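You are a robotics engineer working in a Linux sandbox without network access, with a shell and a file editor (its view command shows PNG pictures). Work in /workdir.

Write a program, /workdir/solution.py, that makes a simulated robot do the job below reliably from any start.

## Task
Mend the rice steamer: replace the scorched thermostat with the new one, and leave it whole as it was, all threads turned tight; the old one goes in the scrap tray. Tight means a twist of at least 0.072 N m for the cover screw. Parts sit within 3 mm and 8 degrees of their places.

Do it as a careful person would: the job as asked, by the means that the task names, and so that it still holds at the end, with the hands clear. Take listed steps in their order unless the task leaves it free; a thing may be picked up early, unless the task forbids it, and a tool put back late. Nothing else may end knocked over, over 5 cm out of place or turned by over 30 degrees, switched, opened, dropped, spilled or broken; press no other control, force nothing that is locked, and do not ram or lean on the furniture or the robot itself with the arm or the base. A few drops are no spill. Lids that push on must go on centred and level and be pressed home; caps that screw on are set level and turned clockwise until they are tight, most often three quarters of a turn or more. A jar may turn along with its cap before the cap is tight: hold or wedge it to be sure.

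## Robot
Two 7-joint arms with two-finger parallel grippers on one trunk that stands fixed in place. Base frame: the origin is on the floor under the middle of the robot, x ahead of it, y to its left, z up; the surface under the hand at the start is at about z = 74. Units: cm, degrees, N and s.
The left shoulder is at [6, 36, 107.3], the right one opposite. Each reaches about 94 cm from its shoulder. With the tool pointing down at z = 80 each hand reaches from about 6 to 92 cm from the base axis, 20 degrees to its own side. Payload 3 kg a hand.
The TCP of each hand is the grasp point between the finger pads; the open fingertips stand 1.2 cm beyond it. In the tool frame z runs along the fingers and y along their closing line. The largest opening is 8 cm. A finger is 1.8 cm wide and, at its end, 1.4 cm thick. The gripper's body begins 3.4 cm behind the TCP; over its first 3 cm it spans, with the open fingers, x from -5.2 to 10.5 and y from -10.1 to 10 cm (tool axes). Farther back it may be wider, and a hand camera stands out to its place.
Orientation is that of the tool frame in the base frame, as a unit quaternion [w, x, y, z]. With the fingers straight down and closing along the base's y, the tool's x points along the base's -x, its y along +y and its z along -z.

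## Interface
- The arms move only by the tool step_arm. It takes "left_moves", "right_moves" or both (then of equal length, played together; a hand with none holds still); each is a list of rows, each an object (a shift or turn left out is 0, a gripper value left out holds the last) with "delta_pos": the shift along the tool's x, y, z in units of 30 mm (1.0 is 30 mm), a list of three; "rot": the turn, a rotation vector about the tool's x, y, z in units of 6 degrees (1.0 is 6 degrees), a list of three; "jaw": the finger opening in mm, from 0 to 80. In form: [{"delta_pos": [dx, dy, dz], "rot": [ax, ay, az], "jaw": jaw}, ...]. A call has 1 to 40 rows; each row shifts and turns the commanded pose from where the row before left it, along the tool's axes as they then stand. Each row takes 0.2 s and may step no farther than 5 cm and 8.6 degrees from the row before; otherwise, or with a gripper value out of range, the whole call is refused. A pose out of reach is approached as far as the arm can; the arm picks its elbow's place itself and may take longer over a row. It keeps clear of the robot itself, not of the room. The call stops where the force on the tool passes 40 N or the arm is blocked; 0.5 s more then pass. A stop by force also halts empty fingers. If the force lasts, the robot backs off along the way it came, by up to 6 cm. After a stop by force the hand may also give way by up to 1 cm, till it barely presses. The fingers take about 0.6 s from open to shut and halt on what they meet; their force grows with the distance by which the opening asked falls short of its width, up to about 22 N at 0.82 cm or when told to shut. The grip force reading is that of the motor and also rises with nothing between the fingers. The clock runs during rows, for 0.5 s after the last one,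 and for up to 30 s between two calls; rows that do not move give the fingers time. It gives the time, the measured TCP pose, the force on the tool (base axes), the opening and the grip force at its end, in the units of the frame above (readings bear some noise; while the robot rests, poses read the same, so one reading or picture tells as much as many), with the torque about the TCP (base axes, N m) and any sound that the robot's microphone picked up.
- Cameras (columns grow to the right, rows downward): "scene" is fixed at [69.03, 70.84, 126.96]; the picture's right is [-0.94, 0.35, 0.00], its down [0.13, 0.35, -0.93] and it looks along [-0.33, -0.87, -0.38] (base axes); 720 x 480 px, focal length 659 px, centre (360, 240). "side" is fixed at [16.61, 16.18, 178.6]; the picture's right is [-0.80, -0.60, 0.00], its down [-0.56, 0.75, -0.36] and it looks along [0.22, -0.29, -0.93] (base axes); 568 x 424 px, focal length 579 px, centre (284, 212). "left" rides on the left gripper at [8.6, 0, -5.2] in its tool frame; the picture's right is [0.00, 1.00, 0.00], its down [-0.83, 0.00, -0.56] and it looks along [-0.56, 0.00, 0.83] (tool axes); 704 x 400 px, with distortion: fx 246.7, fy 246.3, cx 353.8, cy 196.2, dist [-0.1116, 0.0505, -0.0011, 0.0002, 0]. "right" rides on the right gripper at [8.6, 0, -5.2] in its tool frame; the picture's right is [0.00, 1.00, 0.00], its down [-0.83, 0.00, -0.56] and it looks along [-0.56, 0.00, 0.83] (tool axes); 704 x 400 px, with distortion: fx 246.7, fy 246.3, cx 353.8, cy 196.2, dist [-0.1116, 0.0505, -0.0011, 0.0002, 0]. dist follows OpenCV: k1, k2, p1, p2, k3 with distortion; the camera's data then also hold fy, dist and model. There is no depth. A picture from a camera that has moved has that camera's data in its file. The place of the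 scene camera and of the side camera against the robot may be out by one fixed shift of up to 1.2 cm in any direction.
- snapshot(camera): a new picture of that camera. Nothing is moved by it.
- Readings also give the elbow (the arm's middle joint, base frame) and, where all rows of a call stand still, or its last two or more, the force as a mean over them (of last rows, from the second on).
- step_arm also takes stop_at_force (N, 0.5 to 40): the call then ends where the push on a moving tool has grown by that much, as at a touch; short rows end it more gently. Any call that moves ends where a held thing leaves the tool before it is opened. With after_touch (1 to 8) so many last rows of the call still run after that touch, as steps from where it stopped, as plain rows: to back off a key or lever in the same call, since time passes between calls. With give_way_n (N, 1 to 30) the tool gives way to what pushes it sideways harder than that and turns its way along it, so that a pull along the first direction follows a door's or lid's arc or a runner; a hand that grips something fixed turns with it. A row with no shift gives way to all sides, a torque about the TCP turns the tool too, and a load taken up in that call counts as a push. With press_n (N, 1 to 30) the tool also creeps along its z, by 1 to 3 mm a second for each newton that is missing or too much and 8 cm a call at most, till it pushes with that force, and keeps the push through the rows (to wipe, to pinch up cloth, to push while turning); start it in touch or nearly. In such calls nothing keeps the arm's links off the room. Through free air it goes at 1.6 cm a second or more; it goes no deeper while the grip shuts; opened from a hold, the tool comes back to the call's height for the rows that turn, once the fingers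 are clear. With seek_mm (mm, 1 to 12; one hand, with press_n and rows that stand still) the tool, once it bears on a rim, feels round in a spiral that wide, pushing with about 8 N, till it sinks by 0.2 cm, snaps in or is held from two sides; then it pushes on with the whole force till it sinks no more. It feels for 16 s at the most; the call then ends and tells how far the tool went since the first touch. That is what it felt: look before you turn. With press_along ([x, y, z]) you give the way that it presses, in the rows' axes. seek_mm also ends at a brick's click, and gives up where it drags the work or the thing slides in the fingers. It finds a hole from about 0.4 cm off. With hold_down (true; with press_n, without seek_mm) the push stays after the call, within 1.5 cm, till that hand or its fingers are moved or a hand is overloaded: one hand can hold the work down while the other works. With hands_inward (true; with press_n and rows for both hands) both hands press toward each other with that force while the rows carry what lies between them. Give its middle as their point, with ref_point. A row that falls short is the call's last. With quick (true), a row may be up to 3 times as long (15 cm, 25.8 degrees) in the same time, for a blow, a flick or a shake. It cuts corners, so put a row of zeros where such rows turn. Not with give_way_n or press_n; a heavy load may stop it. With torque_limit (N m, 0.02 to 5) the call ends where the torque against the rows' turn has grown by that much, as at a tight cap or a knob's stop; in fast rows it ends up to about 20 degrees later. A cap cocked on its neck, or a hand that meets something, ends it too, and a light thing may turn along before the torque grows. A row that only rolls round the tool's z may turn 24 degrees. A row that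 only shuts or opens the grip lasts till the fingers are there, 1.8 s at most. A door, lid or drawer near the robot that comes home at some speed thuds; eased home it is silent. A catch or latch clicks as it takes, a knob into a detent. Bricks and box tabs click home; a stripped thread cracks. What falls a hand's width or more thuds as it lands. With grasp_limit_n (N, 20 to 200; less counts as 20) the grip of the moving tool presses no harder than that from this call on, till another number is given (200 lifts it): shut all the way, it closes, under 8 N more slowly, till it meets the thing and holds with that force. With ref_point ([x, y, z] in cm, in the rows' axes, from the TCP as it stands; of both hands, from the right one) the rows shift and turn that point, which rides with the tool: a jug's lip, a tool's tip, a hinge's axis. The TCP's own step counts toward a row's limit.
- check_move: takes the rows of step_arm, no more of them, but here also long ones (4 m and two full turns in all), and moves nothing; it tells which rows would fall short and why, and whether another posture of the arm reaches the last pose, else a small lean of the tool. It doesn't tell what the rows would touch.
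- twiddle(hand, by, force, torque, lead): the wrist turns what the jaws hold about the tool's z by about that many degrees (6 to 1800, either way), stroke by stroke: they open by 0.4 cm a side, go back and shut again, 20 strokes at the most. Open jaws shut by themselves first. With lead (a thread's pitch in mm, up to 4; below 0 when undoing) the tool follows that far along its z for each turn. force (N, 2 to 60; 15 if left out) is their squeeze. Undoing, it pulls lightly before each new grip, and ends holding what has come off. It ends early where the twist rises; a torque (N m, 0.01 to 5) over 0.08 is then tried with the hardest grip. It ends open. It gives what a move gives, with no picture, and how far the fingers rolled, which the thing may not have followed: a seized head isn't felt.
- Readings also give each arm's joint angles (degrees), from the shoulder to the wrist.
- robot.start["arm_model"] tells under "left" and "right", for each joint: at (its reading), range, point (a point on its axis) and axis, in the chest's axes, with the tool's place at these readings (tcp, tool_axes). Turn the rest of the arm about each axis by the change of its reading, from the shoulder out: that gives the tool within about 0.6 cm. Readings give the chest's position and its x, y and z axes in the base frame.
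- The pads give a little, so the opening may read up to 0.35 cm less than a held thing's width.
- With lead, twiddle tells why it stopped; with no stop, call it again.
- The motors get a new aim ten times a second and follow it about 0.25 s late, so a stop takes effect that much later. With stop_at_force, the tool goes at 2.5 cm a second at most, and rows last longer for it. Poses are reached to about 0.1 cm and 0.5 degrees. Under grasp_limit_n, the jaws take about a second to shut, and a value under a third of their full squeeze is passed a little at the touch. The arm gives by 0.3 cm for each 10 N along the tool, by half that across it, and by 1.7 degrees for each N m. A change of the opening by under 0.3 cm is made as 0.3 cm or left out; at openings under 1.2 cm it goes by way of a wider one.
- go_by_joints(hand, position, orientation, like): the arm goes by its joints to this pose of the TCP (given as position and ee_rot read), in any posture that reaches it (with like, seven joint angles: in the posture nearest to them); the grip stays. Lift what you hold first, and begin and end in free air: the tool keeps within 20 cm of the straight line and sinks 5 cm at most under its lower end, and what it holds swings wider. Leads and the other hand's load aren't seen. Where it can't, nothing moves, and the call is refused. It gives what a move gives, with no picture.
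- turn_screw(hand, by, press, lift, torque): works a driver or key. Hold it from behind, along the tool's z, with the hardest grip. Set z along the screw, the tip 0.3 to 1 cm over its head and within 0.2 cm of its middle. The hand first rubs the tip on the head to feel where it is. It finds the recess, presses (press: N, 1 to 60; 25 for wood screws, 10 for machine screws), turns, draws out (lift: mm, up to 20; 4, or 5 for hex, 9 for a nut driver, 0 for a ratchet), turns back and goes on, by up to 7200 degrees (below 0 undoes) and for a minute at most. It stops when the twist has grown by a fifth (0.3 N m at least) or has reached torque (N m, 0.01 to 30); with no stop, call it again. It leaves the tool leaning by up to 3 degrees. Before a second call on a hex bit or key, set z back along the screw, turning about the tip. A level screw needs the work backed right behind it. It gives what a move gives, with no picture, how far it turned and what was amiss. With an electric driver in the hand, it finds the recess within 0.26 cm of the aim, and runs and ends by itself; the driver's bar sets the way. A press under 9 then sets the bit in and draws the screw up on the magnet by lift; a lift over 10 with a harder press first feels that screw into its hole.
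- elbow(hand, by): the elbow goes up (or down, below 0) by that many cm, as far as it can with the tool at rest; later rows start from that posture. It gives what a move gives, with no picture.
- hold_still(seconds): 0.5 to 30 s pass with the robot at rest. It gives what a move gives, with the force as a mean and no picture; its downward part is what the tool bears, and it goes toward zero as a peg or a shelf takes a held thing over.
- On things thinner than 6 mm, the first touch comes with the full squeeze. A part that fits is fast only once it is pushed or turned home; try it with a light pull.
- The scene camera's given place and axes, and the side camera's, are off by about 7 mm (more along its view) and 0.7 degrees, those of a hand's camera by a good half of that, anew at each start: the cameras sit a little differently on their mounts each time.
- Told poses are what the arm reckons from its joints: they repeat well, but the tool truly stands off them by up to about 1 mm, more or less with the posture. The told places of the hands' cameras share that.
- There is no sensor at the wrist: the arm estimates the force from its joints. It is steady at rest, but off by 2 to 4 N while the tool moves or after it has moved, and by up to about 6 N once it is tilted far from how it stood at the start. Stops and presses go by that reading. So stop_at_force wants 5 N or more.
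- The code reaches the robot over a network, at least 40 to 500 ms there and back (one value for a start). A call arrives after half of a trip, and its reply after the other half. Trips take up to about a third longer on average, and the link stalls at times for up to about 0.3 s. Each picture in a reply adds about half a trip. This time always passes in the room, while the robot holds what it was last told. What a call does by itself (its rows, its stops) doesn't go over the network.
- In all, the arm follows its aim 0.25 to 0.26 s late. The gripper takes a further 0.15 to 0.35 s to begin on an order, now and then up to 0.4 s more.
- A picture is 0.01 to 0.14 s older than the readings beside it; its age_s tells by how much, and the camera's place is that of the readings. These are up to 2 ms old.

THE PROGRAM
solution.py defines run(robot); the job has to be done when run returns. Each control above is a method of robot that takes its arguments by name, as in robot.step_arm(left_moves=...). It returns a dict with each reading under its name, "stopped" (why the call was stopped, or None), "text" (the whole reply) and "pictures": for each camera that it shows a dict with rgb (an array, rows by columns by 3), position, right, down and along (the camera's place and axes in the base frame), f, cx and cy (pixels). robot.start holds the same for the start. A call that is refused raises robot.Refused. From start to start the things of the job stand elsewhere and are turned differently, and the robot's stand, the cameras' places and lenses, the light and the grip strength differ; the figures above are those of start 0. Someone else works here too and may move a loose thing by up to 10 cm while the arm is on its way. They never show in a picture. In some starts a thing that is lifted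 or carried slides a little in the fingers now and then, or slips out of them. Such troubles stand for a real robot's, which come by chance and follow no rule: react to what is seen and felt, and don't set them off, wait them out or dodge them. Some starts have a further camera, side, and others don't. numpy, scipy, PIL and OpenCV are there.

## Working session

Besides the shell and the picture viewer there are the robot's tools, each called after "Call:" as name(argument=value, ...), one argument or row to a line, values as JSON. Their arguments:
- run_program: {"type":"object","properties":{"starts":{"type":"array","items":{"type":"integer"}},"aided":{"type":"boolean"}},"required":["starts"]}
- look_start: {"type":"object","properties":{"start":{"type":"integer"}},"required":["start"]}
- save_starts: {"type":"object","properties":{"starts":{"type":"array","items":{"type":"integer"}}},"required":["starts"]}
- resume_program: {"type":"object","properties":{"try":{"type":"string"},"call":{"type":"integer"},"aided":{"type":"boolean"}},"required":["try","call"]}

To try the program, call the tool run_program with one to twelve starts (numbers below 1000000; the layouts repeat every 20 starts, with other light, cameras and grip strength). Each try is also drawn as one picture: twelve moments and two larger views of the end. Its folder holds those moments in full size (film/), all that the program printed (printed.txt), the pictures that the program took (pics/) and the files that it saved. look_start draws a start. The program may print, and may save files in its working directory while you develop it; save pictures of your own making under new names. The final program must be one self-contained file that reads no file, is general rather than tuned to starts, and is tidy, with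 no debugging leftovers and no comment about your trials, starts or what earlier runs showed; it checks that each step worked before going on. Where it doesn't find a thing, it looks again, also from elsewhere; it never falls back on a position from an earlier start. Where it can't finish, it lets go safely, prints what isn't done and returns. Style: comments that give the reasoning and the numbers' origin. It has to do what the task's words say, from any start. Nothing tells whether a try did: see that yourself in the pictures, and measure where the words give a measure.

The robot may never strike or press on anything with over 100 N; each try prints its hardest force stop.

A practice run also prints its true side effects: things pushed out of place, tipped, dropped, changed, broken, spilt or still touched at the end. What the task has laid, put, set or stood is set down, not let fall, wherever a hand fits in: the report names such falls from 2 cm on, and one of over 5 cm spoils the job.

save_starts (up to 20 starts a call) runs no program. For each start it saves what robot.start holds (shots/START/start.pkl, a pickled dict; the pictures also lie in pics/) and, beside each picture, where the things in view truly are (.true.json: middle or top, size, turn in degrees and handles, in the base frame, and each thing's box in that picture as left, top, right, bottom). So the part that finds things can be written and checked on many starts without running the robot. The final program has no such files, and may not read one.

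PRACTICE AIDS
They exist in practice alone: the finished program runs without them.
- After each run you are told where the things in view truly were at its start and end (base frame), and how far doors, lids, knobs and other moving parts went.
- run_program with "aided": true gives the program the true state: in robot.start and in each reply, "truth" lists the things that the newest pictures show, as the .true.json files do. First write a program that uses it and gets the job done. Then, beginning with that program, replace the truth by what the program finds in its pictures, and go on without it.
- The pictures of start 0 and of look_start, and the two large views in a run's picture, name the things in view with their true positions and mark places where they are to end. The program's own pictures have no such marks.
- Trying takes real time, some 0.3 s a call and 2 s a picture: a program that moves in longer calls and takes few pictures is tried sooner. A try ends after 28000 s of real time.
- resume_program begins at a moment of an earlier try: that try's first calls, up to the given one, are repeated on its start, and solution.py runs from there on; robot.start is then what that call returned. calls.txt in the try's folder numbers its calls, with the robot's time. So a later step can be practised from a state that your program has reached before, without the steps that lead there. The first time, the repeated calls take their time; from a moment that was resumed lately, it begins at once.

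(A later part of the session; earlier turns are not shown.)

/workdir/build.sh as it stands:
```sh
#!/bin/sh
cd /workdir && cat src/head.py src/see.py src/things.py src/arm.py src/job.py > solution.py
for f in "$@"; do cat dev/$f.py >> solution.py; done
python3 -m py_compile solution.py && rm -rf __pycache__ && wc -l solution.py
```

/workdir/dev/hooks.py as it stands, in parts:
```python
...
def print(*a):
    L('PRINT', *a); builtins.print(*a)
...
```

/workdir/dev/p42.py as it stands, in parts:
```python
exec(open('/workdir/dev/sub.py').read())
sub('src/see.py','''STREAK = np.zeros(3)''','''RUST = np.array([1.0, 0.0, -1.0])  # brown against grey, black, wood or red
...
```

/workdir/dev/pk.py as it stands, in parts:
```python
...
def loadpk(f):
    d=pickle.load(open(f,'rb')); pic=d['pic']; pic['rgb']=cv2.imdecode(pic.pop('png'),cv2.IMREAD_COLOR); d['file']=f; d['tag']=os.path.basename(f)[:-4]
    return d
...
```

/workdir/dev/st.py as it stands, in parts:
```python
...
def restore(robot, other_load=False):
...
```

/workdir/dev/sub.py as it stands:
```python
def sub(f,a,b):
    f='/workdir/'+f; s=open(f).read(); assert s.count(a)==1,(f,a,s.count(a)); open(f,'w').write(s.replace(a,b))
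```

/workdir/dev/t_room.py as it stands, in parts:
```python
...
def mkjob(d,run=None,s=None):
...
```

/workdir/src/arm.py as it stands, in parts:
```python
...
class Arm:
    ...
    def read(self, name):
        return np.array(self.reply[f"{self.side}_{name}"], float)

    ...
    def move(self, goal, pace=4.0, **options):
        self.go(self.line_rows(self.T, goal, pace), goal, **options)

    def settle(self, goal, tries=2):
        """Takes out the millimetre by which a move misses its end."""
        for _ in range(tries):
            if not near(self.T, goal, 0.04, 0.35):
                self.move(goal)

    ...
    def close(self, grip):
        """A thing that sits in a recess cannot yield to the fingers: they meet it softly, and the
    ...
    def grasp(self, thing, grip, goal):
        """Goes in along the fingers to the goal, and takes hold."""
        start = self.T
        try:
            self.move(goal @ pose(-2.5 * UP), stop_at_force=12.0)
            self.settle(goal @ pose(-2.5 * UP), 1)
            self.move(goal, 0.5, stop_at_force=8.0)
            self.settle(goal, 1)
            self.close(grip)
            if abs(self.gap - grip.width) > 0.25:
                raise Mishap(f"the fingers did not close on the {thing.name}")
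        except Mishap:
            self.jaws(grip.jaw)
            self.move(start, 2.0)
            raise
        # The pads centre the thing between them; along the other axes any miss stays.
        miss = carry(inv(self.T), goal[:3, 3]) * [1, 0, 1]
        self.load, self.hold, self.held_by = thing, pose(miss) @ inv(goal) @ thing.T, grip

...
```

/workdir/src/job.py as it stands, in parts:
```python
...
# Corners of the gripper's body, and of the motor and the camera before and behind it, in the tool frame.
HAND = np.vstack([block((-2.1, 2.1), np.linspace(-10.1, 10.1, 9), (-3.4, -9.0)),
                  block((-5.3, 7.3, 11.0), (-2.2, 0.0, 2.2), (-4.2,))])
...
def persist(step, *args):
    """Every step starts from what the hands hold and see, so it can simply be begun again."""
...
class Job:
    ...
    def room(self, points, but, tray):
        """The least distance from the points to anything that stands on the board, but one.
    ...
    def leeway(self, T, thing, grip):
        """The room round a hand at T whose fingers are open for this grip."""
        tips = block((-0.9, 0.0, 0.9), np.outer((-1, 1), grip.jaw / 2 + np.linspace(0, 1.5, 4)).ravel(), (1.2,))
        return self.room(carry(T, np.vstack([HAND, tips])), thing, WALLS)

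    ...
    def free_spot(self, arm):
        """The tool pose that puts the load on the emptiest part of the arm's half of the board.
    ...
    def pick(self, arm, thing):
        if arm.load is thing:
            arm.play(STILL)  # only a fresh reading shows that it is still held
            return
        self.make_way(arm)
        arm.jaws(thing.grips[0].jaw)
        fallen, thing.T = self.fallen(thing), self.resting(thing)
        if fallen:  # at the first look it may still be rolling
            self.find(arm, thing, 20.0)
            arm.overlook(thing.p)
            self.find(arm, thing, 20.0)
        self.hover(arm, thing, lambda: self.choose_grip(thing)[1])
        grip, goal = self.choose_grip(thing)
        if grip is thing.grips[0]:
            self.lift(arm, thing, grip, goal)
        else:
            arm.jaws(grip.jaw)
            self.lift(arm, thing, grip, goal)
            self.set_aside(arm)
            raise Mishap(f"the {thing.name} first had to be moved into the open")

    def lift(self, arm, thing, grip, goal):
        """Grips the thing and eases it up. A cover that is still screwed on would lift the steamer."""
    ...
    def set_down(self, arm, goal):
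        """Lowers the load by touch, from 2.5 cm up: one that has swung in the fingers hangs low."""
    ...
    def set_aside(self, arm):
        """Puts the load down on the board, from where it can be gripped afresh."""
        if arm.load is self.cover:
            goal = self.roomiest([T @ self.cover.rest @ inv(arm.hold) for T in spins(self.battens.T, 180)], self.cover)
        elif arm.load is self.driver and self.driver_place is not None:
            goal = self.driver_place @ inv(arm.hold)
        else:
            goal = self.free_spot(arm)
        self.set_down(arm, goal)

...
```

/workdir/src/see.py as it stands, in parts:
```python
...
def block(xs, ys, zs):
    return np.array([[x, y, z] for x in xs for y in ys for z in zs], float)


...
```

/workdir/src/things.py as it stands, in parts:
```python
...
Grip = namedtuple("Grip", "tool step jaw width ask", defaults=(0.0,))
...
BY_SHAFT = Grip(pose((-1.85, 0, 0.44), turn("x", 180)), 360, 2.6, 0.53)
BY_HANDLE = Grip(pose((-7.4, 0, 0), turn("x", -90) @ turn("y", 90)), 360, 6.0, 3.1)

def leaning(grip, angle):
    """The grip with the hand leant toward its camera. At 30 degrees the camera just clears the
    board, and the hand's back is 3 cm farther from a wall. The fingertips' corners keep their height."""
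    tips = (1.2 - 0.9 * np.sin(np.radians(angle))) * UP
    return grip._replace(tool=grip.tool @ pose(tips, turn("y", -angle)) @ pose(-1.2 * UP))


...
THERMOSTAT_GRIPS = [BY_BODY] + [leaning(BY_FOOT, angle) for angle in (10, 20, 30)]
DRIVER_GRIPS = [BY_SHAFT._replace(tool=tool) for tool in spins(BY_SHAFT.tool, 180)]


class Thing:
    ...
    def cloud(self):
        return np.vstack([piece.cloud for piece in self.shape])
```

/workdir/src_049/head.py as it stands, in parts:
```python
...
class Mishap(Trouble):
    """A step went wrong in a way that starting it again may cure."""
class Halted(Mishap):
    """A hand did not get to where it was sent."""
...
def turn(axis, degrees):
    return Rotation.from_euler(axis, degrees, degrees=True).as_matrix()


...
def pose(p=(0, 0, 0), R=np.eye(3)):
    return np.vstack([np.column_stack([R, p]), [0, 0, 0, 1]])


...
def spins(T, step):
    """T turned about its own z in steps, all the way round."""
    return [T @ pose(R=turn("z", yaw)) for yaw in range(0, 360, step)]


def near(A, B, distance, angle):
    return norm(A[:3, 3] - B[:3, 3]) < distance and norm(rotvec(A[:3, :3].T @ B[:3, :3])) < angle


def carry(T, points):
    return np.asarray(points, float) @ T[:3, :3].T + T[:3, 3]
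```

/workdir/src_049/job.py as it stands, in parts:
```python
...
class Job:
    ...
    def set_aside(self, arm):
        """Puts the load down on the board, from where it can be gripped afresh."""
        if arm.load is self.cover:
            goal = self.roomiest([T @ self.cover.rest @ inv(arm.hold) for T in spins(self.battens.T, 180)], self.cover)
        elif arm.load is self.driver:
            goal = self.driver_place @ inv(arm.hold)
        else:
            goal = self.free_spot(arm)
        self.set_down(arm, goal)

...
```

View /workdir/pics/o1.png

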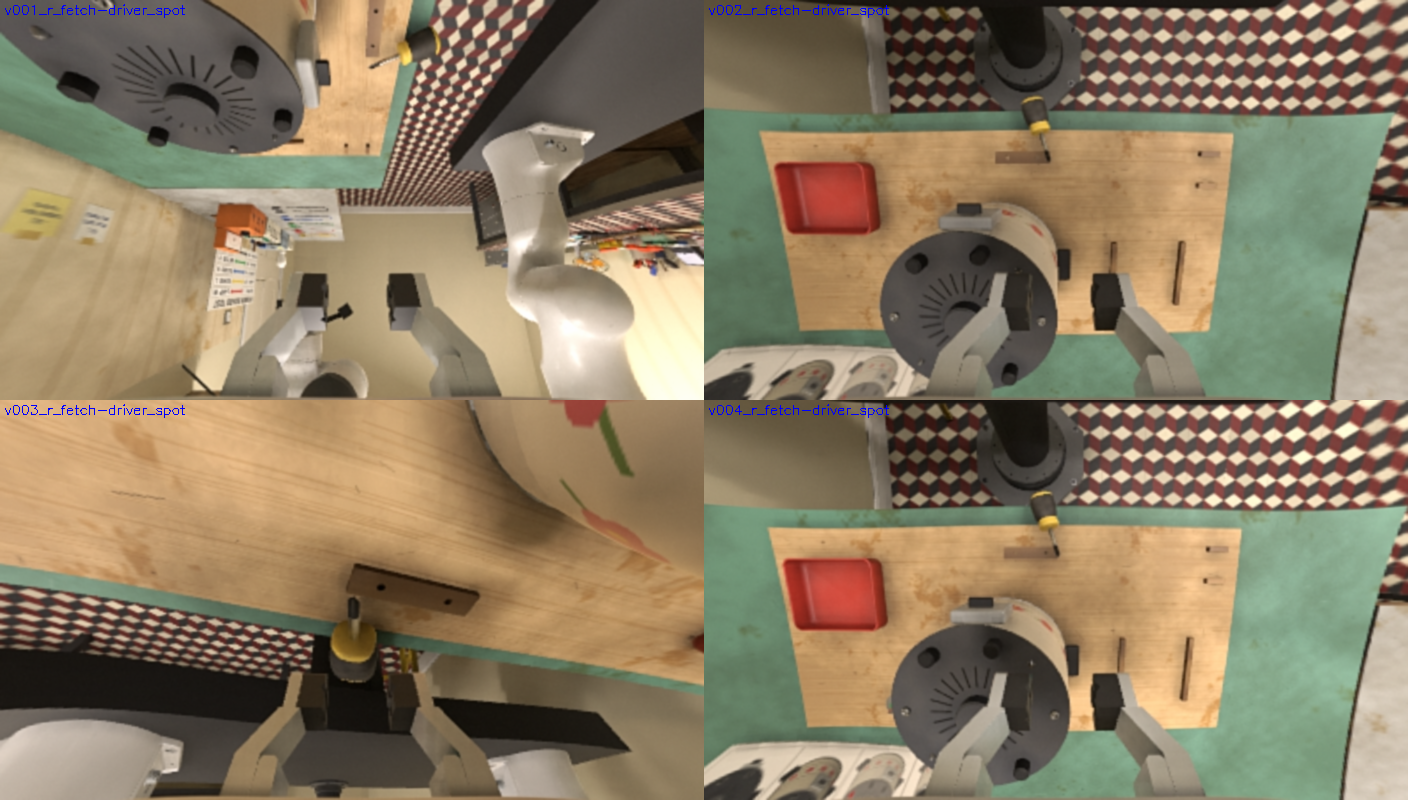

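```bash
cd /workdir && python3 - <<'EOF'
exec(open('/workdir/dev/sub.py').read())
sub('src/arm.py','''            self.move(goal, 0.5, stop_at_force=8.0)
            self.settle(goal, 1)
            self.close(grip)
''','''            with suppress(Halted):  # fingertips that land on something low still reach the thing
                self.move(goal, 0.5, stop_at_force=8.0)
                self.settle(goal, 1)
            if not near(self.T, goal, 0.6, 4.0):
                raise Halted(f"the fingers were stopped short of the {thing.name}")
            self.close(grip)
''')
sub('src/job.py','''        if fallen:  # at the first look it may still be rolling
''','''        if fallen:  # the first look may be aslant, so a second one follows from above
''')
EOF
./build.sh hooks st x11
```

```text
1384 solution.py
```

Call:
resume_program(
  try="049_start183",
  call=91,
  aided=true,
)

```text
start 183: the program ran to its end; ended at 152 s after 9 calls; force stops 0; side effects: none; picture: runs/051_start183/film.png
truly, at the start (base frame, cm): new thermostat middle [66.2, -14.9, 77.1], turned 36.0 degrees; rice steamer bottom cover middle [57.8, 3.5, 90.7], turned -90.0 degrees; cover screw middle [57.8, 11.1, 89.9], turned -90.0 degrees; cover screw middle [57.8, -4.1, 89.9], turned -90.0 degrees; scrap top [47.8, -22.0, 75.6], turned -90.0 degrees; scrap tray middle [47.8, -22.0, 76.6], turned -90.0 degrees; stubby screwdriver middle [41.8, -5.0, 76.8], turned -90.0 degrees; upturned rice steamer middle [56.7, 3.5, 82.9], turned -90.0 degrees; rice steamer job board middle [54.8, 3.5, 75.1], turned -90.0 degrees; rice steamer leaflet middle [85.5, -24.0, 87.3], turned -94.0 degrees
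truly, at the end (base frame, cm): new thermostat middle [66.2, -14.9, 77.1], turned 36.0 degrees; rice steamer bottom cover middle [57.8, 3.5, 90.7], turned -90.0 degrees; cover screw middle [57.8, 11.1, 89.9], turned -90.0 degrees; cover screw middle [57.8, -4.1, 89.9], turned -90.0 degrees; scrap top [47.8, -22.0, 75.6], turned -90.0 degrees; upturned rice steamer middle [56.7, 3.5, 82.9], turned -90.0 degrees; stubby screwdriver middle [42.7, 0.7, 76.8], turned -34.0 degrees; rice steamer job board middle [54.8, 3.5, 75.1], turned -90.0 degrees; scrap tray middle [47.8, -22.0, 76.6], turned -90.0 degrees; rice steamer leaflet middle [85.5, -24.0, 87.3], turned -94.0 degrees
^^^^^^^^^^^^^^^
  File "solution.py", line 1344, in persist
    return _persist(step, *args)
  File "solution.py", line 691, in persist
    return step(*args)
  File "solution.py", line 955, in fetch_driver
    self.pick(self.right, self.driver)
    ~~~~~~~~~^^^^^^^^^^^^^^^^^^^^^^^^^
  File "solution.py", line 852, in pick
    self.hover(arm, thing, lambda: self.choose_grip(thing)[1])
    ~~~~~~~~~~^^^^^^^^^^^^^^^^^^^^^^^^^^^^^^^^^^^^^^^^^^^^^^^^
  File "solution.py", line 761, in hover
    over = raised(plan(), HOVER)
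                  ~~~~^^
  File "solution.py", line 852, in <lambda>
    self.hover(arm, thing, lambda: self.choose_grip(thing)[1])
                                   ~~~~~~~~~~~~~~~~^^^^^^^
  File "solution.py", line 821, in choose_grip
    raise Trouble(f"there is no room for a hand at the {thing.name}")
<run_path>.Trouble: there is no room for a hand at the screwdriver
```

```bash
cd /workdir && python3 - <<'EOF'
exec(open('/workdir/dev/sub.py').read())
sub('src/things.py','''DRIVER_GRIPS = [BY_SHAFT._replace(tool=tool) for tool in spins(BY_SHAFT.tool, 180)]
''','''DRIVER_GRIPS = [leaning(grip._replace(tool=tool), angle) for angle in (0, 20)
                for grip in (BY_SHAFT, BY_WAIST) for tool in spins(grip.tool, 180)]
''')
sub('src/things.py','''BY_HANDLE = Grip(''','''BY_WAIST = Grip(pose((-7.4, 0, 0.2), turn("x", 180)), 360, 4.6, 3.1)
BY_HANDLE = Grip(''')
sub('src/job.py','''        elif arm.load is self.driver and self.driver_place is not None:
''','''        elif arm.load is self.driver:
''')
sub('src/job.py','''            self.lift(arm, thing, grip, goal)
            self.set_aside(arm)
            raise Mishap(f"the {thing.name} first''','''            self.lift(arm, thing, grip, goal)
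            self.set_down(arm, self.free_spot(arm))
            raise Mishap(f"the {thing.name} first''')
EOF
cat > dev/t_drv2.py <<'EOF'
exec(open('/workdir/dev/t_room.py').read().split("if __name__")[0])
d=loadpk(glob.glob('/workdir/runs/049_start183/v021*.pkl')[0]); j=mkjob(d,'049',183); t=j.driver
rng=np.random.default_rng(0); C=[]
while len(C)<150:
    c=j.site+(rng.uniform(-20,-6),rng.uniform(-16,16),0); T=pose(c,turn('z',rng.uniform(0,360)))@pose((4.7,0,0))@t.rest
    t.T=T
    if j.room(carry(T,t.cloud[::8]),t,[j.tray.cloud])<0.1: continue
    L=[j.leeway(T@g.tool,t,g) for g in t.grips]; C.append(L)
C=np.array(C)
for k in (1,2,4,8): print(k,(C[:,:k].max(1)>-0.5).mean(),(C[:,:k].max(1)>0).mean())
for g in t.grips:
    T=t.rest@g.tool; print('hand lowest %.1f'%carry(T,HAND)[:,2].min(), 'tips %.2f'%carry(T,block((-.9,.9),(0,),(1.2,)))[:,2].min(), end='; ')
    j.right.load=t; j.right.hold=inv(g.tool); j.right.held_by=g
    G=j.free_spot(j.right); print((G@j.right.hold)[:3,3]-j.site,'%.1f %.1f'%(j.leeway(G,t,g),j.leeway(G@j.right.hold@t.grips[0].tool,t,t.grips[0])))
EOF
python3 dev/t_drv2.py; ./build.sh hooks st x11
```

```text
1 0.3933333333333333 0.35333333333333333
2 0.44 0.4066666666666667
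4 0.5933333333333334 0.5466666666666666
8 0.7266666666666667 0.6333333333333333
hand lowest 4.2 tips 0.11; [  7.   -32.     0.75] 1.6 1.6
hand lowest 4.5 tips 0.11; [  7.   -32.     0.75] 1.6 1.6
hand lowest 4.7 tips 0.55; [  7.   -32.     0.75] 2.7 1.6
hand lowest 5.0 tips 0.55; [  7.   -32.     0.75] 2.7 1.6
hand lowest 0.3 tips 0.12; [  7.   -32.     0.75] 0.6 1.6
hand lowest 3.3 tips 0.32; [  7.   -32.     0.75] 0.5 1.6
hand lowest 0.8 tips 0.56; [  7.   -32.     0.75] 3.3 1.6
hand lowest 3.8 tips 0.76; [  7.   -32.     0.75] 1.0 1.6
1386 solution.py
```

Call:
resume_program(
  try="049_start183",
  call=91,
  aided=true,
)

```text
start 183: the program ran to its end; ended at 167 s after 19 calls; force stops 0; side effects: rc driver on the floor; picture: runs/052_start183/film.png
truly, at the start (base frame, cm): new thermostat middle [66.2, -14.9, 77.1], turned 36.0 degrees; rice steamer bottom cover middle [57.8, 3.5, 90.7], turned -90.0 degrees; cover screw middle [57.8, 11.1, 89.9], turned -90.0 degrees; cover screw middle [57.8, -4.1, 89.9], turned -90.0 degrees; scrap top [47.8, -22.0, 75.6], turned -90.0 degrees; scrap tray middle [47.8, -22.0, 76.6], turned -90.0 degrees; stubby screwdriver middle [41.8, -5.0, 76.8], turned -90.0 degrees; upturned rice steamer middle [56.7, 3.5, 82.9], turned -90.0 degrees; rice steamer job board middle [54.8, 3.5, 75.1], turned -90.0 degrees; rice steamer leaflet middle [85.5, -24.0, 87.3], turned -94.0 degrees
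truly, at the end (base frame, cm): new thermostat middle [66.2, -14.9, 77.1], turned 36.0 degrees; rice steamer bottom cover middle [57.8, 3.5, 90.7], turned -90.0 degrees; cover screw middle [57.8, 11.1, 89.9], turned -90.0 degrees; cover screw middle [57.8, -4.1, 89.9], turned -90.0 degrees; scrap top [47.8, -22.0, 75.6], turned -90.0 degrees; upturned rice steamer middle [56.7, 3.5, 82.9], turned -90.0 degrees; rice steamer job board middle [54.8, 3.5, 75.1], turned -90.0 degrees; scrap tray middle [47.8, -22.0, 76.6], turned -90.0 degrees
Traceback (most recent call last):
  File "solution.py", line 1382, in run
    persist(job.fetch_driver)
    ~~~~~~~^^^^^^^^^^^^^^^^^^
  File "solution.py", line 1346, in persist
    return _persist(step, *args)
  File "solution.py", line 693, in persist
    return step(*args)
  File "solution.py", line 957, in fetch_driver
    self.pick(self.right, self.driver)
    ~~~~~~~~~^^^^^^^^^^^^^^^^^^^^^^^^^
  File "solution.py", line 851, in pick
    self.find(arm, thing, 20.0)
    ~~~~~~~~~^^^^^^^^^^^^^^^^^^
  File "solution.py", line 756, in find
    raise Trouble(f"the {thing.name} cannot be found")
<run_path>.Trouble: the screwdriver cannot be found
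```

```bash
cd /workdir && cat > dev/x11.py <<'EOF'

def run(robot):
    job = restore(robot); l, r = job.left, job.right
    try:
        job.pick(r, job.driver); job.driver_place = job.driver.T
        job.set_down(r, pose(job.site + (-14.5, -14, 0), turn('z', -50)) @ job.driver.rest @ inv(r.hold))
        G = job.driver.grips
        for k in (7, 2):
            job.driver.grips = [G[0], G[k]]
            job.choose_grip = lambda thing: (G[k], thing.T @ G[k].tool)
            L('LEEWAY', job.leeway(job.driver.T @ G[k].tool, job.driver, G[k]))
            try: job.pick(r, job.driver)
            except Mishap as m: print(m)
            del job.choose_grip
        job.driver.grips = G
        persist(job.fetch_driver)
        persist(job.return_driver)
    except Exception:
        L(traceback.format_exc()); builtins.print(traceback.format_exc()[-900:])
    L('END')
EOF
cat > dev/t1.py <<'EOF'
exec(open('/workdir/dev/t_room.py').read().split("if __name__")[0])
d=loadpk(glob.glob('/workdir/runs/049_start183/v021*.pkl')[0]); j=mkjob(d,'049',183); t=j.driver
t.T=pose(j.site + (-14.5, -14, 0), turn('z', -50)) @ t.rest
print([round(j.leeway(t.T@g.tool,t,g),1) for g in t.grips], j.room(carry(t.T,t.cloud[::8]),t,[j.tray.cloud]))
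EOF
python3 dev/t1.py; ./build.sh hooks st x11
```

```text
[0.8, 0.8, 0.2, 0.2, 0.0, -0.6, -0.1, -0.5] 4.966016058754053
1395 solution.py
```

```bash
cd /workdir && sed -i 's/for k in (7, 2)/for k in (3, 7)/' dev/x11.py && ./build.sh hooks st x11
```

```text
1395 solution.py
```

Call:
resume_program(
  try="049_start183",
  call=82,
  aided=true,
)

```text
start 183: the program ran to its end; ended at 283 s after 99 calls; force stops 0; side effects: none; picture: runs/053_start183/film.png
truly, at the start (base frame, cm): new thermostat middle [66.2, -14.9, 77.1], turned 36.0 degrees; rice steamer bottom cover middle [57.8, 3.5, 90.7], turned -90.0 degrees; cover screw middle [57.8, 11.1, 89.9], turned -90.0 degrees; cover screw middle [57.8, -4.1, 89.9], turned -90.0 degrees; scrap top [47.8, -22.0, 75.6], turned -90.0 degrees; scrap tray middle [47.8, -22.0, 76.6], turned -90.0 degrees; stubby screwdriver middle [41.8, -5.0, 76.8], turned -90.0 degrees; upturned rice steamer middle [56.7, 3.5, 82.9], turned -90.0 degrees; rice steamer job board middle [54.8, 3.5, 75.1], turned -90.0 degrees; rice steamer leaflet middle [85.5, -24.0, 87.3], turned -94.0 degrees
truly, at the end (base frame, cm): new thermostat middle [66.2, -14.9, 77.1], turned 36.0 degrees; rice steamer bottom cover middle [57.8, 3.5, 90.7], turned -90.0 degrees; cover screw middle [57.8, 11.1, 89.9], turned -90.0 degrees; cover screw middle [57.8, -4.1, 89.9], turned -90.0 degrees; scrap top [47.8, -22.0, 75.6], turned -90.0 degrees; stubby screwdriver middle [41.6, -4.7, 76.8], turned -90.0 degrees; scrap tray middle [47.8, -22.0, 76.6], turned -90.0 degrees; rice steamer job board middle [54.8, 3.5, 75.1], turned -90.0 degrees; upturned rice steamer middle [56.8, 3.6, 82.9], turned -90.0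 degrees
the fingers were stopped short of the screwdriver
the fingers did not close on the screwdriver
```

```bash
cd /workdir && grep -v "^ *File\|LOOK" runs/053_start183/log.txt | sed -n 10,48p | cut -c1-215
```

```text
  140     r pick/lift n5 [41.63 -7.73  2.23] y89.4 F [-0.9 -0.3 -0.5] Tz -0.13 gap 0.56 J[31 22  8] J7 -67.3 E[ 22 -25 134]    
  142     r pick/lift/move n5 [41.59 -7.83  4.44] y89.4 F [-1.8 -1.4 -1.1] Tz -0.23 gap 0.56 J[31 18  8] J7 -66.4 E[ 20 -26 135]    
  144     r set_down/travel n9 [41.46 -7.89 21.97] y129.8 F [-1.3  0.1 -1.3] Tz -0.07 gap 0.56 J[ 34 -10   3] J7 -99.8 E[  8 -34 140]    
  145     r set_down/travel/move n3 [42.29 -9.11 22.03] y130.3 F [-0.8 -0.4 -0.9] Tz 0.01 gap 0.56 J[34 -8  1] J7 -102.5 E[  9 -34 140]    
  147     r set_down/travel/move n7 [42.17 -9.17  3.93] y130.4 F [-0.7 -1.3  0.1] Tz 0.05 gap 0.56 J[32 19  4] J7 -110.8 E[ 21 -26 135]    
  151     r set_down/touch n23 [42.27 -9.07  1.29] y129.8 F [-1.6 -1.8  2.4] Tz 0.03 gap 0.54 J[32 24  5] J7 -113.0 E[ 23 -25 133]   STOP in row 1 the force on the tool changed by as much as was asked; the commanded
  152     r set_down/touch n9 [42.27 -9.09  1.28] y129.8 F [-1.8 -2.3  2.3] Tz 0.12 gap 0.54 J[32 24  5] J7 -112.9 E[ 23 -25 133]   STOP in row 3 the force on the tool changed by as much as was asked; the commanded 
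  154     r set_down/release/jaws n2 [42.26 -9.09  1.29] y129.8 F [-1.5 -1.4  1.3] Tz 0.27 gap 2.64 J[32 24  5] J7 -113.0 E[ 23 -25 133]    
  155     r set_down/release/move n5 [42.61 -9.56  6.69] y129.8 F [-0.8 -0.2 -0.1] Tz 0.02 gap 2.64 J[33 14  3] J7 -110.0 E[ 19 -27 136]    
  155 LEEWAY 0.28237213262257543
  156     r pick/jaws n2 [42.62 -9.55  6.68] y129.8 F [-0.7 -0.3  0. ] Tz 0.03 gap 2.64 J[33 14  3] J7 -110.0 E[ 19 -27 136]    
  160     r pick/hover/travel n15 [42.68 -9.55 22.07] y-50.3 F [-1.1 -1.3  0.2] Tz 0.04 gap 2.64 J[19 -8 15] J7 75.5 E[  9 -33 140]    
  161     r hover/travel/move n4 [38.65 -4.85 21.99] y-50.3 F [-0.6 -1.4  0.1] Tz -0.07 gap 2.64 J[23 -9 19] J7 81.7 E[  8 -32 140]    
  163     r hover/travel/move n6 [38.67 -4.82  7.35] y-50.2 F [-1.5 -1.9  1.2] Tz -0.06 gap 2.64 J[24 13 18] J7 83.6 E[ 19 -28 136]    
  163   SPOT screwdriver [ 43.18 -10.28   0.78] y-51.2 l7.0 moved 0.24 [0.73, 0.27, 0.21, 0.75, 0.11, 0.27, 0.07] 0.6s driver [40.5, -6.8, 76.8] y-50.0 t0
  165     r pick/jaws n2 [38.67 -4.81  7.36] y-50.2 F [-1.6 -1.9  1.1] Tz -0.05 gap 4.64 J[24 13 18] J7 83.6 E[ 19 -28 136]    
  167     r lift/grasp/move n3 [38.76 -4.82  4.35] y-51.1 F [-1.5 -0.8  1.5] Tz 0.23 gap 4.64 J[26 19 16] J7 86.5 E[ 21 -26 135]    
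  169     r grasp/settle/move n3 [38.74 -4.8   4.38] y-50.8 F [-3.9 -2.2  1.8] Tz 0.21 gap 4.64 J[25 19 16] J7 85.7 E[ 21 -26 135]    
  170     r lift/grasp/move n8 [38.78 -4.79  4.23] y-50.7 F [-1.9 -0.7  0.7] Tz -0.08 gap 4.64 J[25 19 16] J7 85.5 E[ 21 -26 135]   STOP in row 3 the force on the tool changed by as much as was asked; the commanded 
  171     r lift/grasp/jaws n2 [38.73 -4.77  4.25] y-51.2 F [-4.1 -1.7  1.2] Tz 0.1 gap 4.64 J[25 19 16] J7 85.7 E[ 21 -26 135]    
  172     r lift/grasp/move n4 [38.8  -4.78  7.3 ] y-50.4 F [-0.1 -1.4 -0.3] Tz 0.1 gap 4.64 J[24 14 18] J7 84.1 E[ 19 -27 136]    
  172 PRINT the fingers were stopped short of the screwdriver
  172 LEEWAY -0.7861356641236928
  174     r pick/jaws n2 [38.8  -4.78  7.3 ] y-50.4 F [-0.1 -1.1 -0.6] Tz 0.1 gap 2.64 J[24 14 18] J7 84.1 E[ 19 -27 136]    
  176     r pick/hover/travel n6 [38.35 -4.28  7.66] y-51.3 F [-2.6 -1.5  1.3] Tz 0.28 gap 2.64 J[ 57  13 -11] J7 118.6 E[ 16 -24 136]    
  176   SPOT screwdriver [ 43.12 -10.24   0.76] y-51.2 l7.0 moved 0.07 [0.72, 0.74, 0.75, 0.16, 0.19, 0.07, 0.56] 0.6s driver [40.5, -6.8, 76.8] y-50.0 t0
  178     r pick/jaws n2 [38.35 -4.29  7.65] y-51.3 F [-2.5 -1.7  1.2] Tz 0.3 gap 4.64 J[ 57  13 -11] J7 118.6 E[ 16 -24 136]    
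  180     r lift/grasp/move n3 [37.97 -3.84  4.56] y-51.3 F [-1.3 -2.7  1.9] Tz 0.28 gap 4.64 J[ 62  19 -15] J7 119.5 E[ 16 -21 135]    
  181     r grasp/settle/move n3 [37.89 -3.83  4.57] y-50.9 F [-0.6 -1.8  1.7] Tz 0.19 gap 4.64 J[ 65  19 -18] J7 118.1 E[ 16 -21 135]    
  183     r lift/grasp/move n7 [38.28 -4.24  2.18] y-51.4 F [-0.9 -1.2  1.4] Tz 0.34 gap 4.64 J[ 73  24 -24] J7 111.3 E[ 15 -18 133]    
  184     r grasp/settle/move n3 [38.3 -4.2  2.1] y-50.7 F [-0.8 -1.6  1.4] Tz 0.35 gap 4.64 J[ 72  25 -24] J7 110.9 E[ 15 -18 133]    
  186     r grasp/close/jaws n2 [38.37 -4.23  2.1 ] y-50.7 F [-1.4 -1.4  1. ] Tz 0.41 gap 3.54 J[ 72  25 -24] J7 110.8 E[ 15 -18 133]    
  187     r grasp/close/jaws n2 [38.37 -4.23  2.1 ] y-50.8 F [-1.1 -1.4  1. ] Tz 0.41 gap 3.52 J[ 72  25 -24] J7 110.8 E[ 15 -18 133]    
  188     r lift/grasp/close n1 [38.36 -4.24  2.1 ] y-50.7 F [-0.6 -1.5  1.3] Tz 0.3 gap 3.52 J[ 74  25 -25] J7 109.4 E[ 15 -18 133]    
  189     r lift/grasp/jaws n2 [38.36 -4.24  2.1 ] y-50.7 F [-0.5 -1.6  1.3] Tz 0.3 gap 4.62 J[ 74  25 -25] J7 109.4 E[ 15 -18 133]    
  191     r lift/grasp/move n5 [38.33 -4.29  7.61] y-51.4 F [-0.6 -0.4 -0.4] Tz -0.06 gap 4.62 J[ 83  16 -34] J7 108.8 E[ 12 -22 136]    
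  191 PRINT the fingers did not close on the screwdriver
  191 STEP fetch_driver [] floors 75.24 75.29
  192     r fetch_driver/pick/jaws n2 [38.33 -4.29  7.61] y-51.4 F [-0.4 -0.4 -0.4] Tz -0.06 gap 2.62 J[ 83  16 -34] J7 108.8 E[ 12 -22 136]    
```

```bash
cd /workdir && python3 - <<'EOF'
exec(open('/workdir/dev/sub.py').read())
sub('src/things.py','''360, 4.6, 3.1)
''','''360, 5.0, 3.32)  # 3.1 over flats, 3.55 over edges
''')
sub('src/job.py','block((-2.1, 2.1), np.linspace(-10.1, 10.1, 9)','block(np.linspace(-2.1, 2.1, 5), np.linspace(-10.1, 10.1, 9)')
EOF
sed -i 's/for k in (3, 7)/for k in (7, 2)/; s/(-14.5, -14, 0), turn(.z., -50)/(-14.5, -15.5, 0), turn("z", -30)/' dev/x11.py; sed -i "s/(-14.5, -14, 0), turn('z', -50)/(-14.5, -15.5, 0), turn('z', -30)/" dev/t1.py; python3 dev/t1.py; python3 dev/t_room.py 2>&1 | grep -o "[a-z]* g[0-9] [-0-9.]*" | sort | uniq -c | awk '{printf "%s:%s %s %s; ", $1,$2,$3,$4}'; ./build.sh hooks st x11
```

```text
[np.float64(1.4), np.float64(1.7), np.float64(1.9), 2.0, -0.0, 1.8, 0.4, 3.6] 3.4489600447175572
1:cov g0 1.7; 3:cov g0 1.9; 7:cov g0 2.0; 14:cov g0 2.1; 6:cov g0 2.2; 1:cov g0 2.3; 65:dri g0 1.4; 1:dri g0 2.0; 1:dri g0 2.2; 2:dri g0 2.3; 5:lev g0 1.0; 7:lev g0 1.1; 1:lev g0 1.6; 1:lev g0 1.7; 3:lev g0 2.3; 1:lev g0 2.4; 4:lev g0 2.5; 7:lev g0 2.6; 4:lev g0 2.7; 2:lev g0 2.8; 1:lev g0 3.0; 1:lev g1 1.5; 1:new g0 0.9; 3:new g0 1.0; 1:new g0 1.2; 2:new g0 1.5; 3:new g0 1.6; 1:new g0 1.7; 3:new g0 1.8; 6:new g0 1.9; 1:new g0 2.1; 1:new g0 2.7; 3:new g0 2.8; 2:new g0 3.0; 1:new g0 3.4; 1:new g0 3.5; 1:new g0 3.6; 2:new g0 4.4; 1:new g1 0.8; 1:new g1 0.9; 1:new g1 1.1; 1:new g1 1.4; 1:new g2 0.7; 1395 solution.py
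```

Call:
resume_program(
  try="049_start183",
  call=82,
  aided=true,
)

```text
start 183: the program ran to its end; ended at 446 s after 201 calls; force stops 0; side effects: none; picture: runs/054_start183/film.png
truly, at the start (base frame, cm): new thermostat middle [66.2, -14.9, 77.1], turned 36.0 degrees; rice steamer bottom cover middle [57.8, 3.5, 90.7], turned -90.0 degrees; cover screw middle [57.8, 11.1, 89.9], turned -90.0 degrees; cover screw middle [57.8, -4.1, 89.9], turned -90.0 degrees; scrap top [47.8, -22.0, 75.6], turned -90.0 degrees; scrap tray middle [47.8, -22.0, 76.6], turned -90.0 degrees; stubby screwdriver middle [41.8, -5.0, 76.8], turned -90.0 degrees; upturned rice steamer middle [56.7, 3.5, 82.9], turned -90.0 degrees; rice steamer job board middle [54.8, 3.5, 75.1], turned -90.0 degrees; rice steamer leaflet middle [85.5, -24.0, 87.3], turned -94.0 degrees
truly, at the end (base frame, cm): new thermostat middle [66.2, -14.9, 77.1], turned 36.0 degrees; rice steamer bottom cover middle [57.8, 3.5, 90.7], turned -90.0 degrees; cover screw middle [57.8, 11.1, 89.9], turned -90.0 degrees; cover screw middle [57.8, -4.1, 89.9], turned -90.0 degrees; scrap top [47.4, -22.0, 75.6], turned -92.0 degrees; stubby screwdriver middle [41.6, -4.8, 76.1], turned -88.0 degrees; scrap tray middle [47.4, -22.0, 76.6], turned -92.0 degrees; rice steamer job board middle [54.8, 3.5, 75.1], turned -90.0 degrees; upturned rice steamer middle [56.7, 3.5, 82.9], turned -90.0 degrees
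the screwdriver first had to be moved into the open
the screwdriver first had to be moved into the open
Trying again: the screwdriver slipped out of the fingers.
Trying again: the screwdriver first had to be moved into the open.
```

```bash
cd /workdir && grep "PRINT\|STEP\|LEEW\|SPOT\|MISS\|close/jaws\|touch\|FIT\|40 N" runs/054_start183/log.txt | cut -c1-190
```

```text
  128   SPOT screwdriver [41.61 -9.55  0.75] y-90.3 l7.0 moved 0.06 [0.73, 0.28, 0.12, 0.25, 0.71, 0.15, 0.12] 0.6s driver [41.8, -5.0, 76.8] y-90.0 t0
  137     r grasp/close/jaws n2 [41.65 -7.82  1.44] y89.6 F [-0.2  0.3  0.6] Tz 0.11 gap 0.56 J[30 24  9] J7 -68.4 E[ 23 -25 133]    
  150     r set_down/touch n22 [ 41.97 -11.09   1.43] y149.7 F [-0.9 -2.2  1.1] Tz 0.3 gap 0.56 J[34 22  1] J7 -133.4 E[ 22 -25 133]   STOP in row 1 the force on the tool changed by as much 
  152     r set_down/touch n10 [ 41.99 -11.11   1.28] y150.2 F [-0.5 -2.4  1.7] Tz 0.25 gap 0.56 J[34 22  2] J7 -133.7 E[ 22 -25 133]   STOP in row 4 the force on the tool changed by as much
  153     r set_down/touch n9 [ 41.89 -11.16   1.26] y150.2 F [-0.6 -2.4  1.7] Tz 0.2 gap 0.56 J[34 22  2] J7 -133.7 E[ 22 -25 133]   STOP in row 3 the force on the tool changed by as much a
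  156 LEEWAY 3.4067434263014014
  164   MISS screwdriver [ 43.39 -12.02   0.75] y-29.8 l7.0 moved 0.00 [0.12, 0.08, 0.28, 0.09, 0.31, 0.3, 0.09, 0.12, 0.13, 0.09, 0.16, 0.14, 0.16] 0.8s driver [38.2, -10.4, 77.1] y-31.0 t4
  169   SPOT screwdriver [ 42.3  -12.34   0.85] y-26.8 l7.0 moved 1.14 [0.79, 0.76, 0.43, 0.77, 0.78, 0.39, 0.37] 0.7s driver [38.2, -10.4, 77.1] y-31.0 t45
  176   MISS screwdriver [ 42.3  -12.34   0.85] y-26.8 l7.0 moved 0.00 [0.27, 0.27, 0.25, 0.3, 0.22, 0.25, 0.26, 0.18, 0.18, 0.13, 0.16, 0.13, 0.17] 0.8s driver [38.2, -10.4, 77.1] y-31.0 t4
  181   SPOT screwdriver [ 42.38 -12.29   0.84] y-26.0 l7.0 moved 0.09 [0.74, 0.77, 0.56, 0.8, 0.4, 0.69, 0.4] 0.7s driver [38.2, -10.4, 77.1] y-31.0 t45
  198     r grasp/close/jaws n2 [35.4  -8.91  2.22] y-25.8 F [-3.3  0.3  2.1] Tz 0.28 gap 3.52 J[48 18 -8] J7 117.9 E[ 19 -24 135]    
  199     r grasp/close/jaws n2 [35.4  -8.91  2.24] y-25.8 F [-1.3 -0.3  1.8] Tz 0.29 gap 3.42 J[48 18 -8] J7 118.0 E[ 19 -24 135]    
  214     r pick/set_down/touch n22 [ 57.1  -28.42   3.49] y0.1 F [-0.4 -1.7  1.3] Tz -0.02 gap 3.28 J[17 26 -6] J7 2.5 E[ 26 -31 132]   STOP in row 8 the force on the tool changed by as muc
  216     r pick/set_down/touch n17 [ 57.09 -28.43   3.49] y0.1 F [-0.6 -2.3  1.8] Tz -0.02 gap 3.28 J[17 26 -6] J7 2.5 E[ 26 -31 132]   STOP in row 3 the force on the tool changed by as muc
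  217     r pick/set_down/touch n17 [ 57.09 -28.43   3.48] y0.1 F [-0.3 -2.2  1.6] Tz -0.01 gap 3.28 J[17 26 -6] J7 2.5 E[ 26 -31 132]   STOP in row 3 the force on the tool changed by as muc
  218     r pick/set_down/touch n17 [ 57.09 -28.43   3.48] y0.1 F [-0.5 -2.3  1.7] Tz 0.0 gap 3.28 J[17 26 -6] J7 2.5 E[ 26 -31 132]   STOP in row 3 the force on the tool changed by as much 
  221 PRINT the screwdriver first had to be moved into the open
  221 LEEWAY 2.7043842354433245
  231   SPOT screwdriver [ 65.69 -27.82   0.65] y0.0 l7.0 moved 1.03 [0.31, 0.37, 0.19, 0.61, 0.11, 0.15, 0.17, 0.13, 0.58, 0.1] 0.8s driver [61.2, -28.1, 76.8] y-2.0 t22
  233   SPOT screwdriver [ 65.7  -27.82   0.65] y-0.1 l7.0 moved 0.01 [0.64, 0.13, 0.12, 0.11, 0.15, 0.09, 0.14] 0.7s driver [61.2, -28.1, 76.8] y-2.0 t22
  244     r grasp/close/jaws n2 [ 58.44 -27.86   1.78] y-180.0 F [-2.1 -0.3  0.9] Tz 0.18 gap 3.58 J[ 9 31 -1] J7 -173.5 E[ 29 -32 130]    
  245     r grasp/close/jaws n2 [ 58.44 -27.86   1.78] y-180.0 F [-1.9  0.   0.9] Tz 0.2 gap 3.52 J[ 9 31 -1] J7 -173.5 E[ 29 -32 130]    
  256     r pick/set_down/touch n22 [ 57.6  -28.46   1.74] y-180.0 F [-1.  -2.   1.8] Tz 0.2 gap 3.52 J[10 30 -1] J7 -174.4 E[ 29 -32 130]   STOP in row 1 the force on the tool changed by as
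  257     r pick/set_down/touch n9 [ 57.6  -28.46   1.74] y180.0 F [-1.4 -1.9  2.3] Tz 0.22 gap 3.52 J[10 30 -1] J7 -174.3 E[ 29 -32 130]   STOP in row 3 the force on the tool changed by as 
  260 PRINT the screwdriver first had to be moved into the open
  260 STEP fetch_driver [] floors 75.24 75.29
  267   SPOT screwdriver [ 65.   -28.42   0.73] y-0.3 l7.0 moved 0.15 [0.66, 0.25, 0.16, 0.18, 0.24, 0.24, 0.15] 0.6s driver [60.4, -28.6, 76.8] y-2.0 t22
  274     r grasp/close/jaws n2 [ 63.24 -28.39   1.4 ] y179.5 F [ 0.7 -0.7  0.4] Tz 0.13 gap 0.54 J[ 9 37 -1] J7 -174.4 E[ 31 -32 128]    
  280 PRINT Trying again: the screwdriver slipped out of the fingers.
  281   MISS screwdriver [ 64.93 -28.4    0.75] y-0.5 l7.0 moved 0.00 [0.12, 0.12, 0.06, 0.09, 0.14, 0.11, 0.11, 0.21, 0.2, 0.18, 0.15, 0.17, 0.22] 1.0s driver [53.6, -26.1, 77.8] y166.0 t13
  287   MISS screwdriver [ 64.93 -28.4    0.75] y-0.5 l7.0 moved 0.00 [0.06, 0.11, 0.05, 0.04, 0.14, 0.11, 0.14, 0.41, 0.39, 0.41, 0.41, 0.41, 0.38] 1.0s driver [53.6, -26.1, 77.8] y166.0 t1
  293   MISS screwdriver [ 64.93 -28.4    0.75] y-0.5 l7.0 moved 0.00 [0.21, 0.19, 0.08, 0.15, 0.21, 0.17, 0.2, 0.37, 0.43, 0.45, 0.35, 0.47, 0.34] 1.0s driver [53.6, -26.1, 77.8] y166.0 t13
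  299   MISS screwdriver [ 64.93 -28.4    0.75] y-0.5 l7.0 moved 0.00 [0.1, 0.1, 0.07, 0.09, 0.06, 0.07, 0.16, 0.41, 0.46, 0.4, 0.46, 0.39, 0.39] 1.1s driver [53.6, -26.1, 77.8] y166.0 t131
  304   SPOT screwdriver [ 48.81 -24.34   0.75] y161.9 l7.0 moved 16.62 [0.04, 0.09, 0.07, 0.12, 0.09, 0.05, 0.06, 0.54, 0.41, 0.46, 0.4, 0.37, 0.42] 1.2s driver [53.6, -26.1, 77.8] y166.0 t
  310   SPOT screwdriver [ 49.36 -24.39   0.82] y161.4 l7.0 moved 0.56 [0.72, 0.67, 0.69, 0.44, 0.36, 0.43, 0.34] 0.9s driver [53.6, -26.1, 77.8] y166.0 t131
  316   MISS screwdriver [ 49.36 -24.39   0.82] y161.4 l7.0 moved 0.00 [0.26, 0.18, 0.29, 0.12, 0.23, 0.22, 0.24, 0.23, 0.13, 0.23, 0.08, 0.12, 0.09] 0.9s driver [53.6, -26.1, 77.8] y166.0 t
  321   SPOT screwdriver [ 49.41 -24.44   0.82] y161.6 l7.0 moved 0.07 [0.6, 0.57, 0.43, 0.61, 0.64, 0.47, 0.43] 0.7s driver [53.6, -26.1, 77.8] y166.0 t131
  337     r grasp/close/jaws n2 [ 56.41 -26.75   1.99] y-18.3 F [-0.5  0.5  1.6] Tz 0.04 gap 3.54 J[21 28 -9] J7 30.3 E[ 27 -29 132]    
  338     r grasp/close/jaws n2 [ 56.41 -26.75   1.99] y-18.3 F [-1.3 -0.4  0.9] Tz 0.04 gap 3.52 J[21 28 -9] J7 30.3 E[ 27 -29 132]    
  352     r pick/set_down/touch n22 [ 57.51 -28.39   3.52] y-179.6 F [ 0.  -2.7  2.3] Tz 0.25 gap 3.28 J[ 21  28 -12] J7 -181.4 E[ 27 -30 131]   STOP in row 6 the force on the tool changed b
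  353     r pick/set_down/touch n18 [ 57.5  -28.37   3.51] y-179.5 F [-0.2 -1.8  2.4] Tz 0.2 gap 3.28 J[ 21  28 -12] J7 -181.4 E[ 27 -30 131]   STOP in row 3 the force on the tool changed by
  354     r pick/set_down/touch n18 [ 57.51 -28.36   3.51] y-179.9 F [ 0.1 -1.8  2. ] Tz 0.1 gap 3.28 J[ 21  28 -12] J7 -181.0 E[ 27 -30 131]   STOP in row 3 the force on the tool changed by
  355     r pick/set_down/touch n18 [ 57.51 -28.37   3.51] y-179.9 F [ 0.2 -2.   2.2] Tz 0.12 gap 3.28 J[ 21  28 -12] J7 -181.0 E[ 27 -30 131]   STOP in row 2 the force on the tool changed b
  358 PRINT Trying again: the screwdriver first had to be moved into the open.
  364   SPOT screwdriver [ 65.66 -27.03   0.65] y8.4 l7.0 moved 1.54 [0.39, 0.44, 0.21, 0.67, 0.2, 0.16, 0.24, 0.23, 0.2, 0.18] 0.6s driver [61.2, -27.8, 76.1] y11.0 t154
  367   SPOT screwdriver [ 65.72 -27.01   0.65] y8.5 l7.0 moved 0.07 [0.68, 0.17, 0.19, 0.15, 0.17, 0.16, 0.19] 0.6s driver [61.2, -27.8, 76.1] y11.0 t154
  375     r grasp/close/jaws n2 [ 63.98 -27.32   1.31] y-171.6 F [-1.7 -2.   2. ] Tz 0.19 gap 0.54 J[18 38 -9] J7 -187.8 E[ 31 -29 127]    
  390    FIT fetch_driver/hand_over [44.94 -0.23 30.83] y-90.3 l45.3 q 0.87 d [ 0.26  0.05 -0.04] [ 0.79 -0.46  0.28] 
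  398     l grasp/close/jaws n2 [44.95  3.98 34.41] y-0.7 F [-0.2  0.9 -0.4] Tz -0.05 gap 3.2 J[ 13 -17  16] J7 -10.7 E[  4  34 140]    
  399     l grasp/close/jaws n2 [44.95  3.98 34.41] y-0.7 F [-0.1  0.8 -0.4] Tz -0.05 gap 3.14 J[ 13 -17  16] J7 -10.7 E[  4  34 140]    
  407 STEP return_driver [] floors 75.24 75.29
  412    FIT return_driver/hand_over [44.92  4.07 34.73] y179.2 l45.0 q 0.76 d [ 0.12 -0.21  0.01] [ 0.22 -0.17  1.06] 
  421     r grasp/close/jaws n2 [44.98 -0.07 31.17] y90.8 F [-0.1  0.2 -0.1] Tz -0.17 gap 0.56 J[ 45 -11  -8] J7 -100.8 E[  8 -35 140]    
  440     r set_aside/set_down/touch n23 [41.63 -7.84  1.52] y89.6 F [ 0.4 -1.2  2. ] Tz 0.08 gap 0.56 J[33 23  7] J7 -71.7 E[ 22 -24 133]   STOP in row 1 the force on the tool changed by as
  441     r set_aside/set_down/touch n11 [41.74 -7.79  1.28] y89.6 F [-1.1 -1.6  1.5] Tz 0.02 gap 0.56 J[32 24  7] J7 -71.9 E[ 23 -24 133]   STOP in row 5 the force on the tool changed by as
  443     r set_aside/set_down/touch n10 [41.7  -7.8   1.28] y89.6 F [-0.3 -1.6  0.7] Tz -0.03 gap 0.56 J[32 24  7] J7 -71.8 E[ 23 -24 133]   STOP in row 3 the force on the tool changed by a
  446   SPOT screwdriver [41.44 -9.48  0.77] y-89.8 l7.0 moved 0.29 [0.68, 0.15, 0.14, 0.2, 0.11, 0.13, 0.24] 0.7s driver [41.6, -4.8, 76.1] y-88.0 t154
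```

```bash
cd /workdir && ./build.sh hooks
```

```text
1353 solution.py
```

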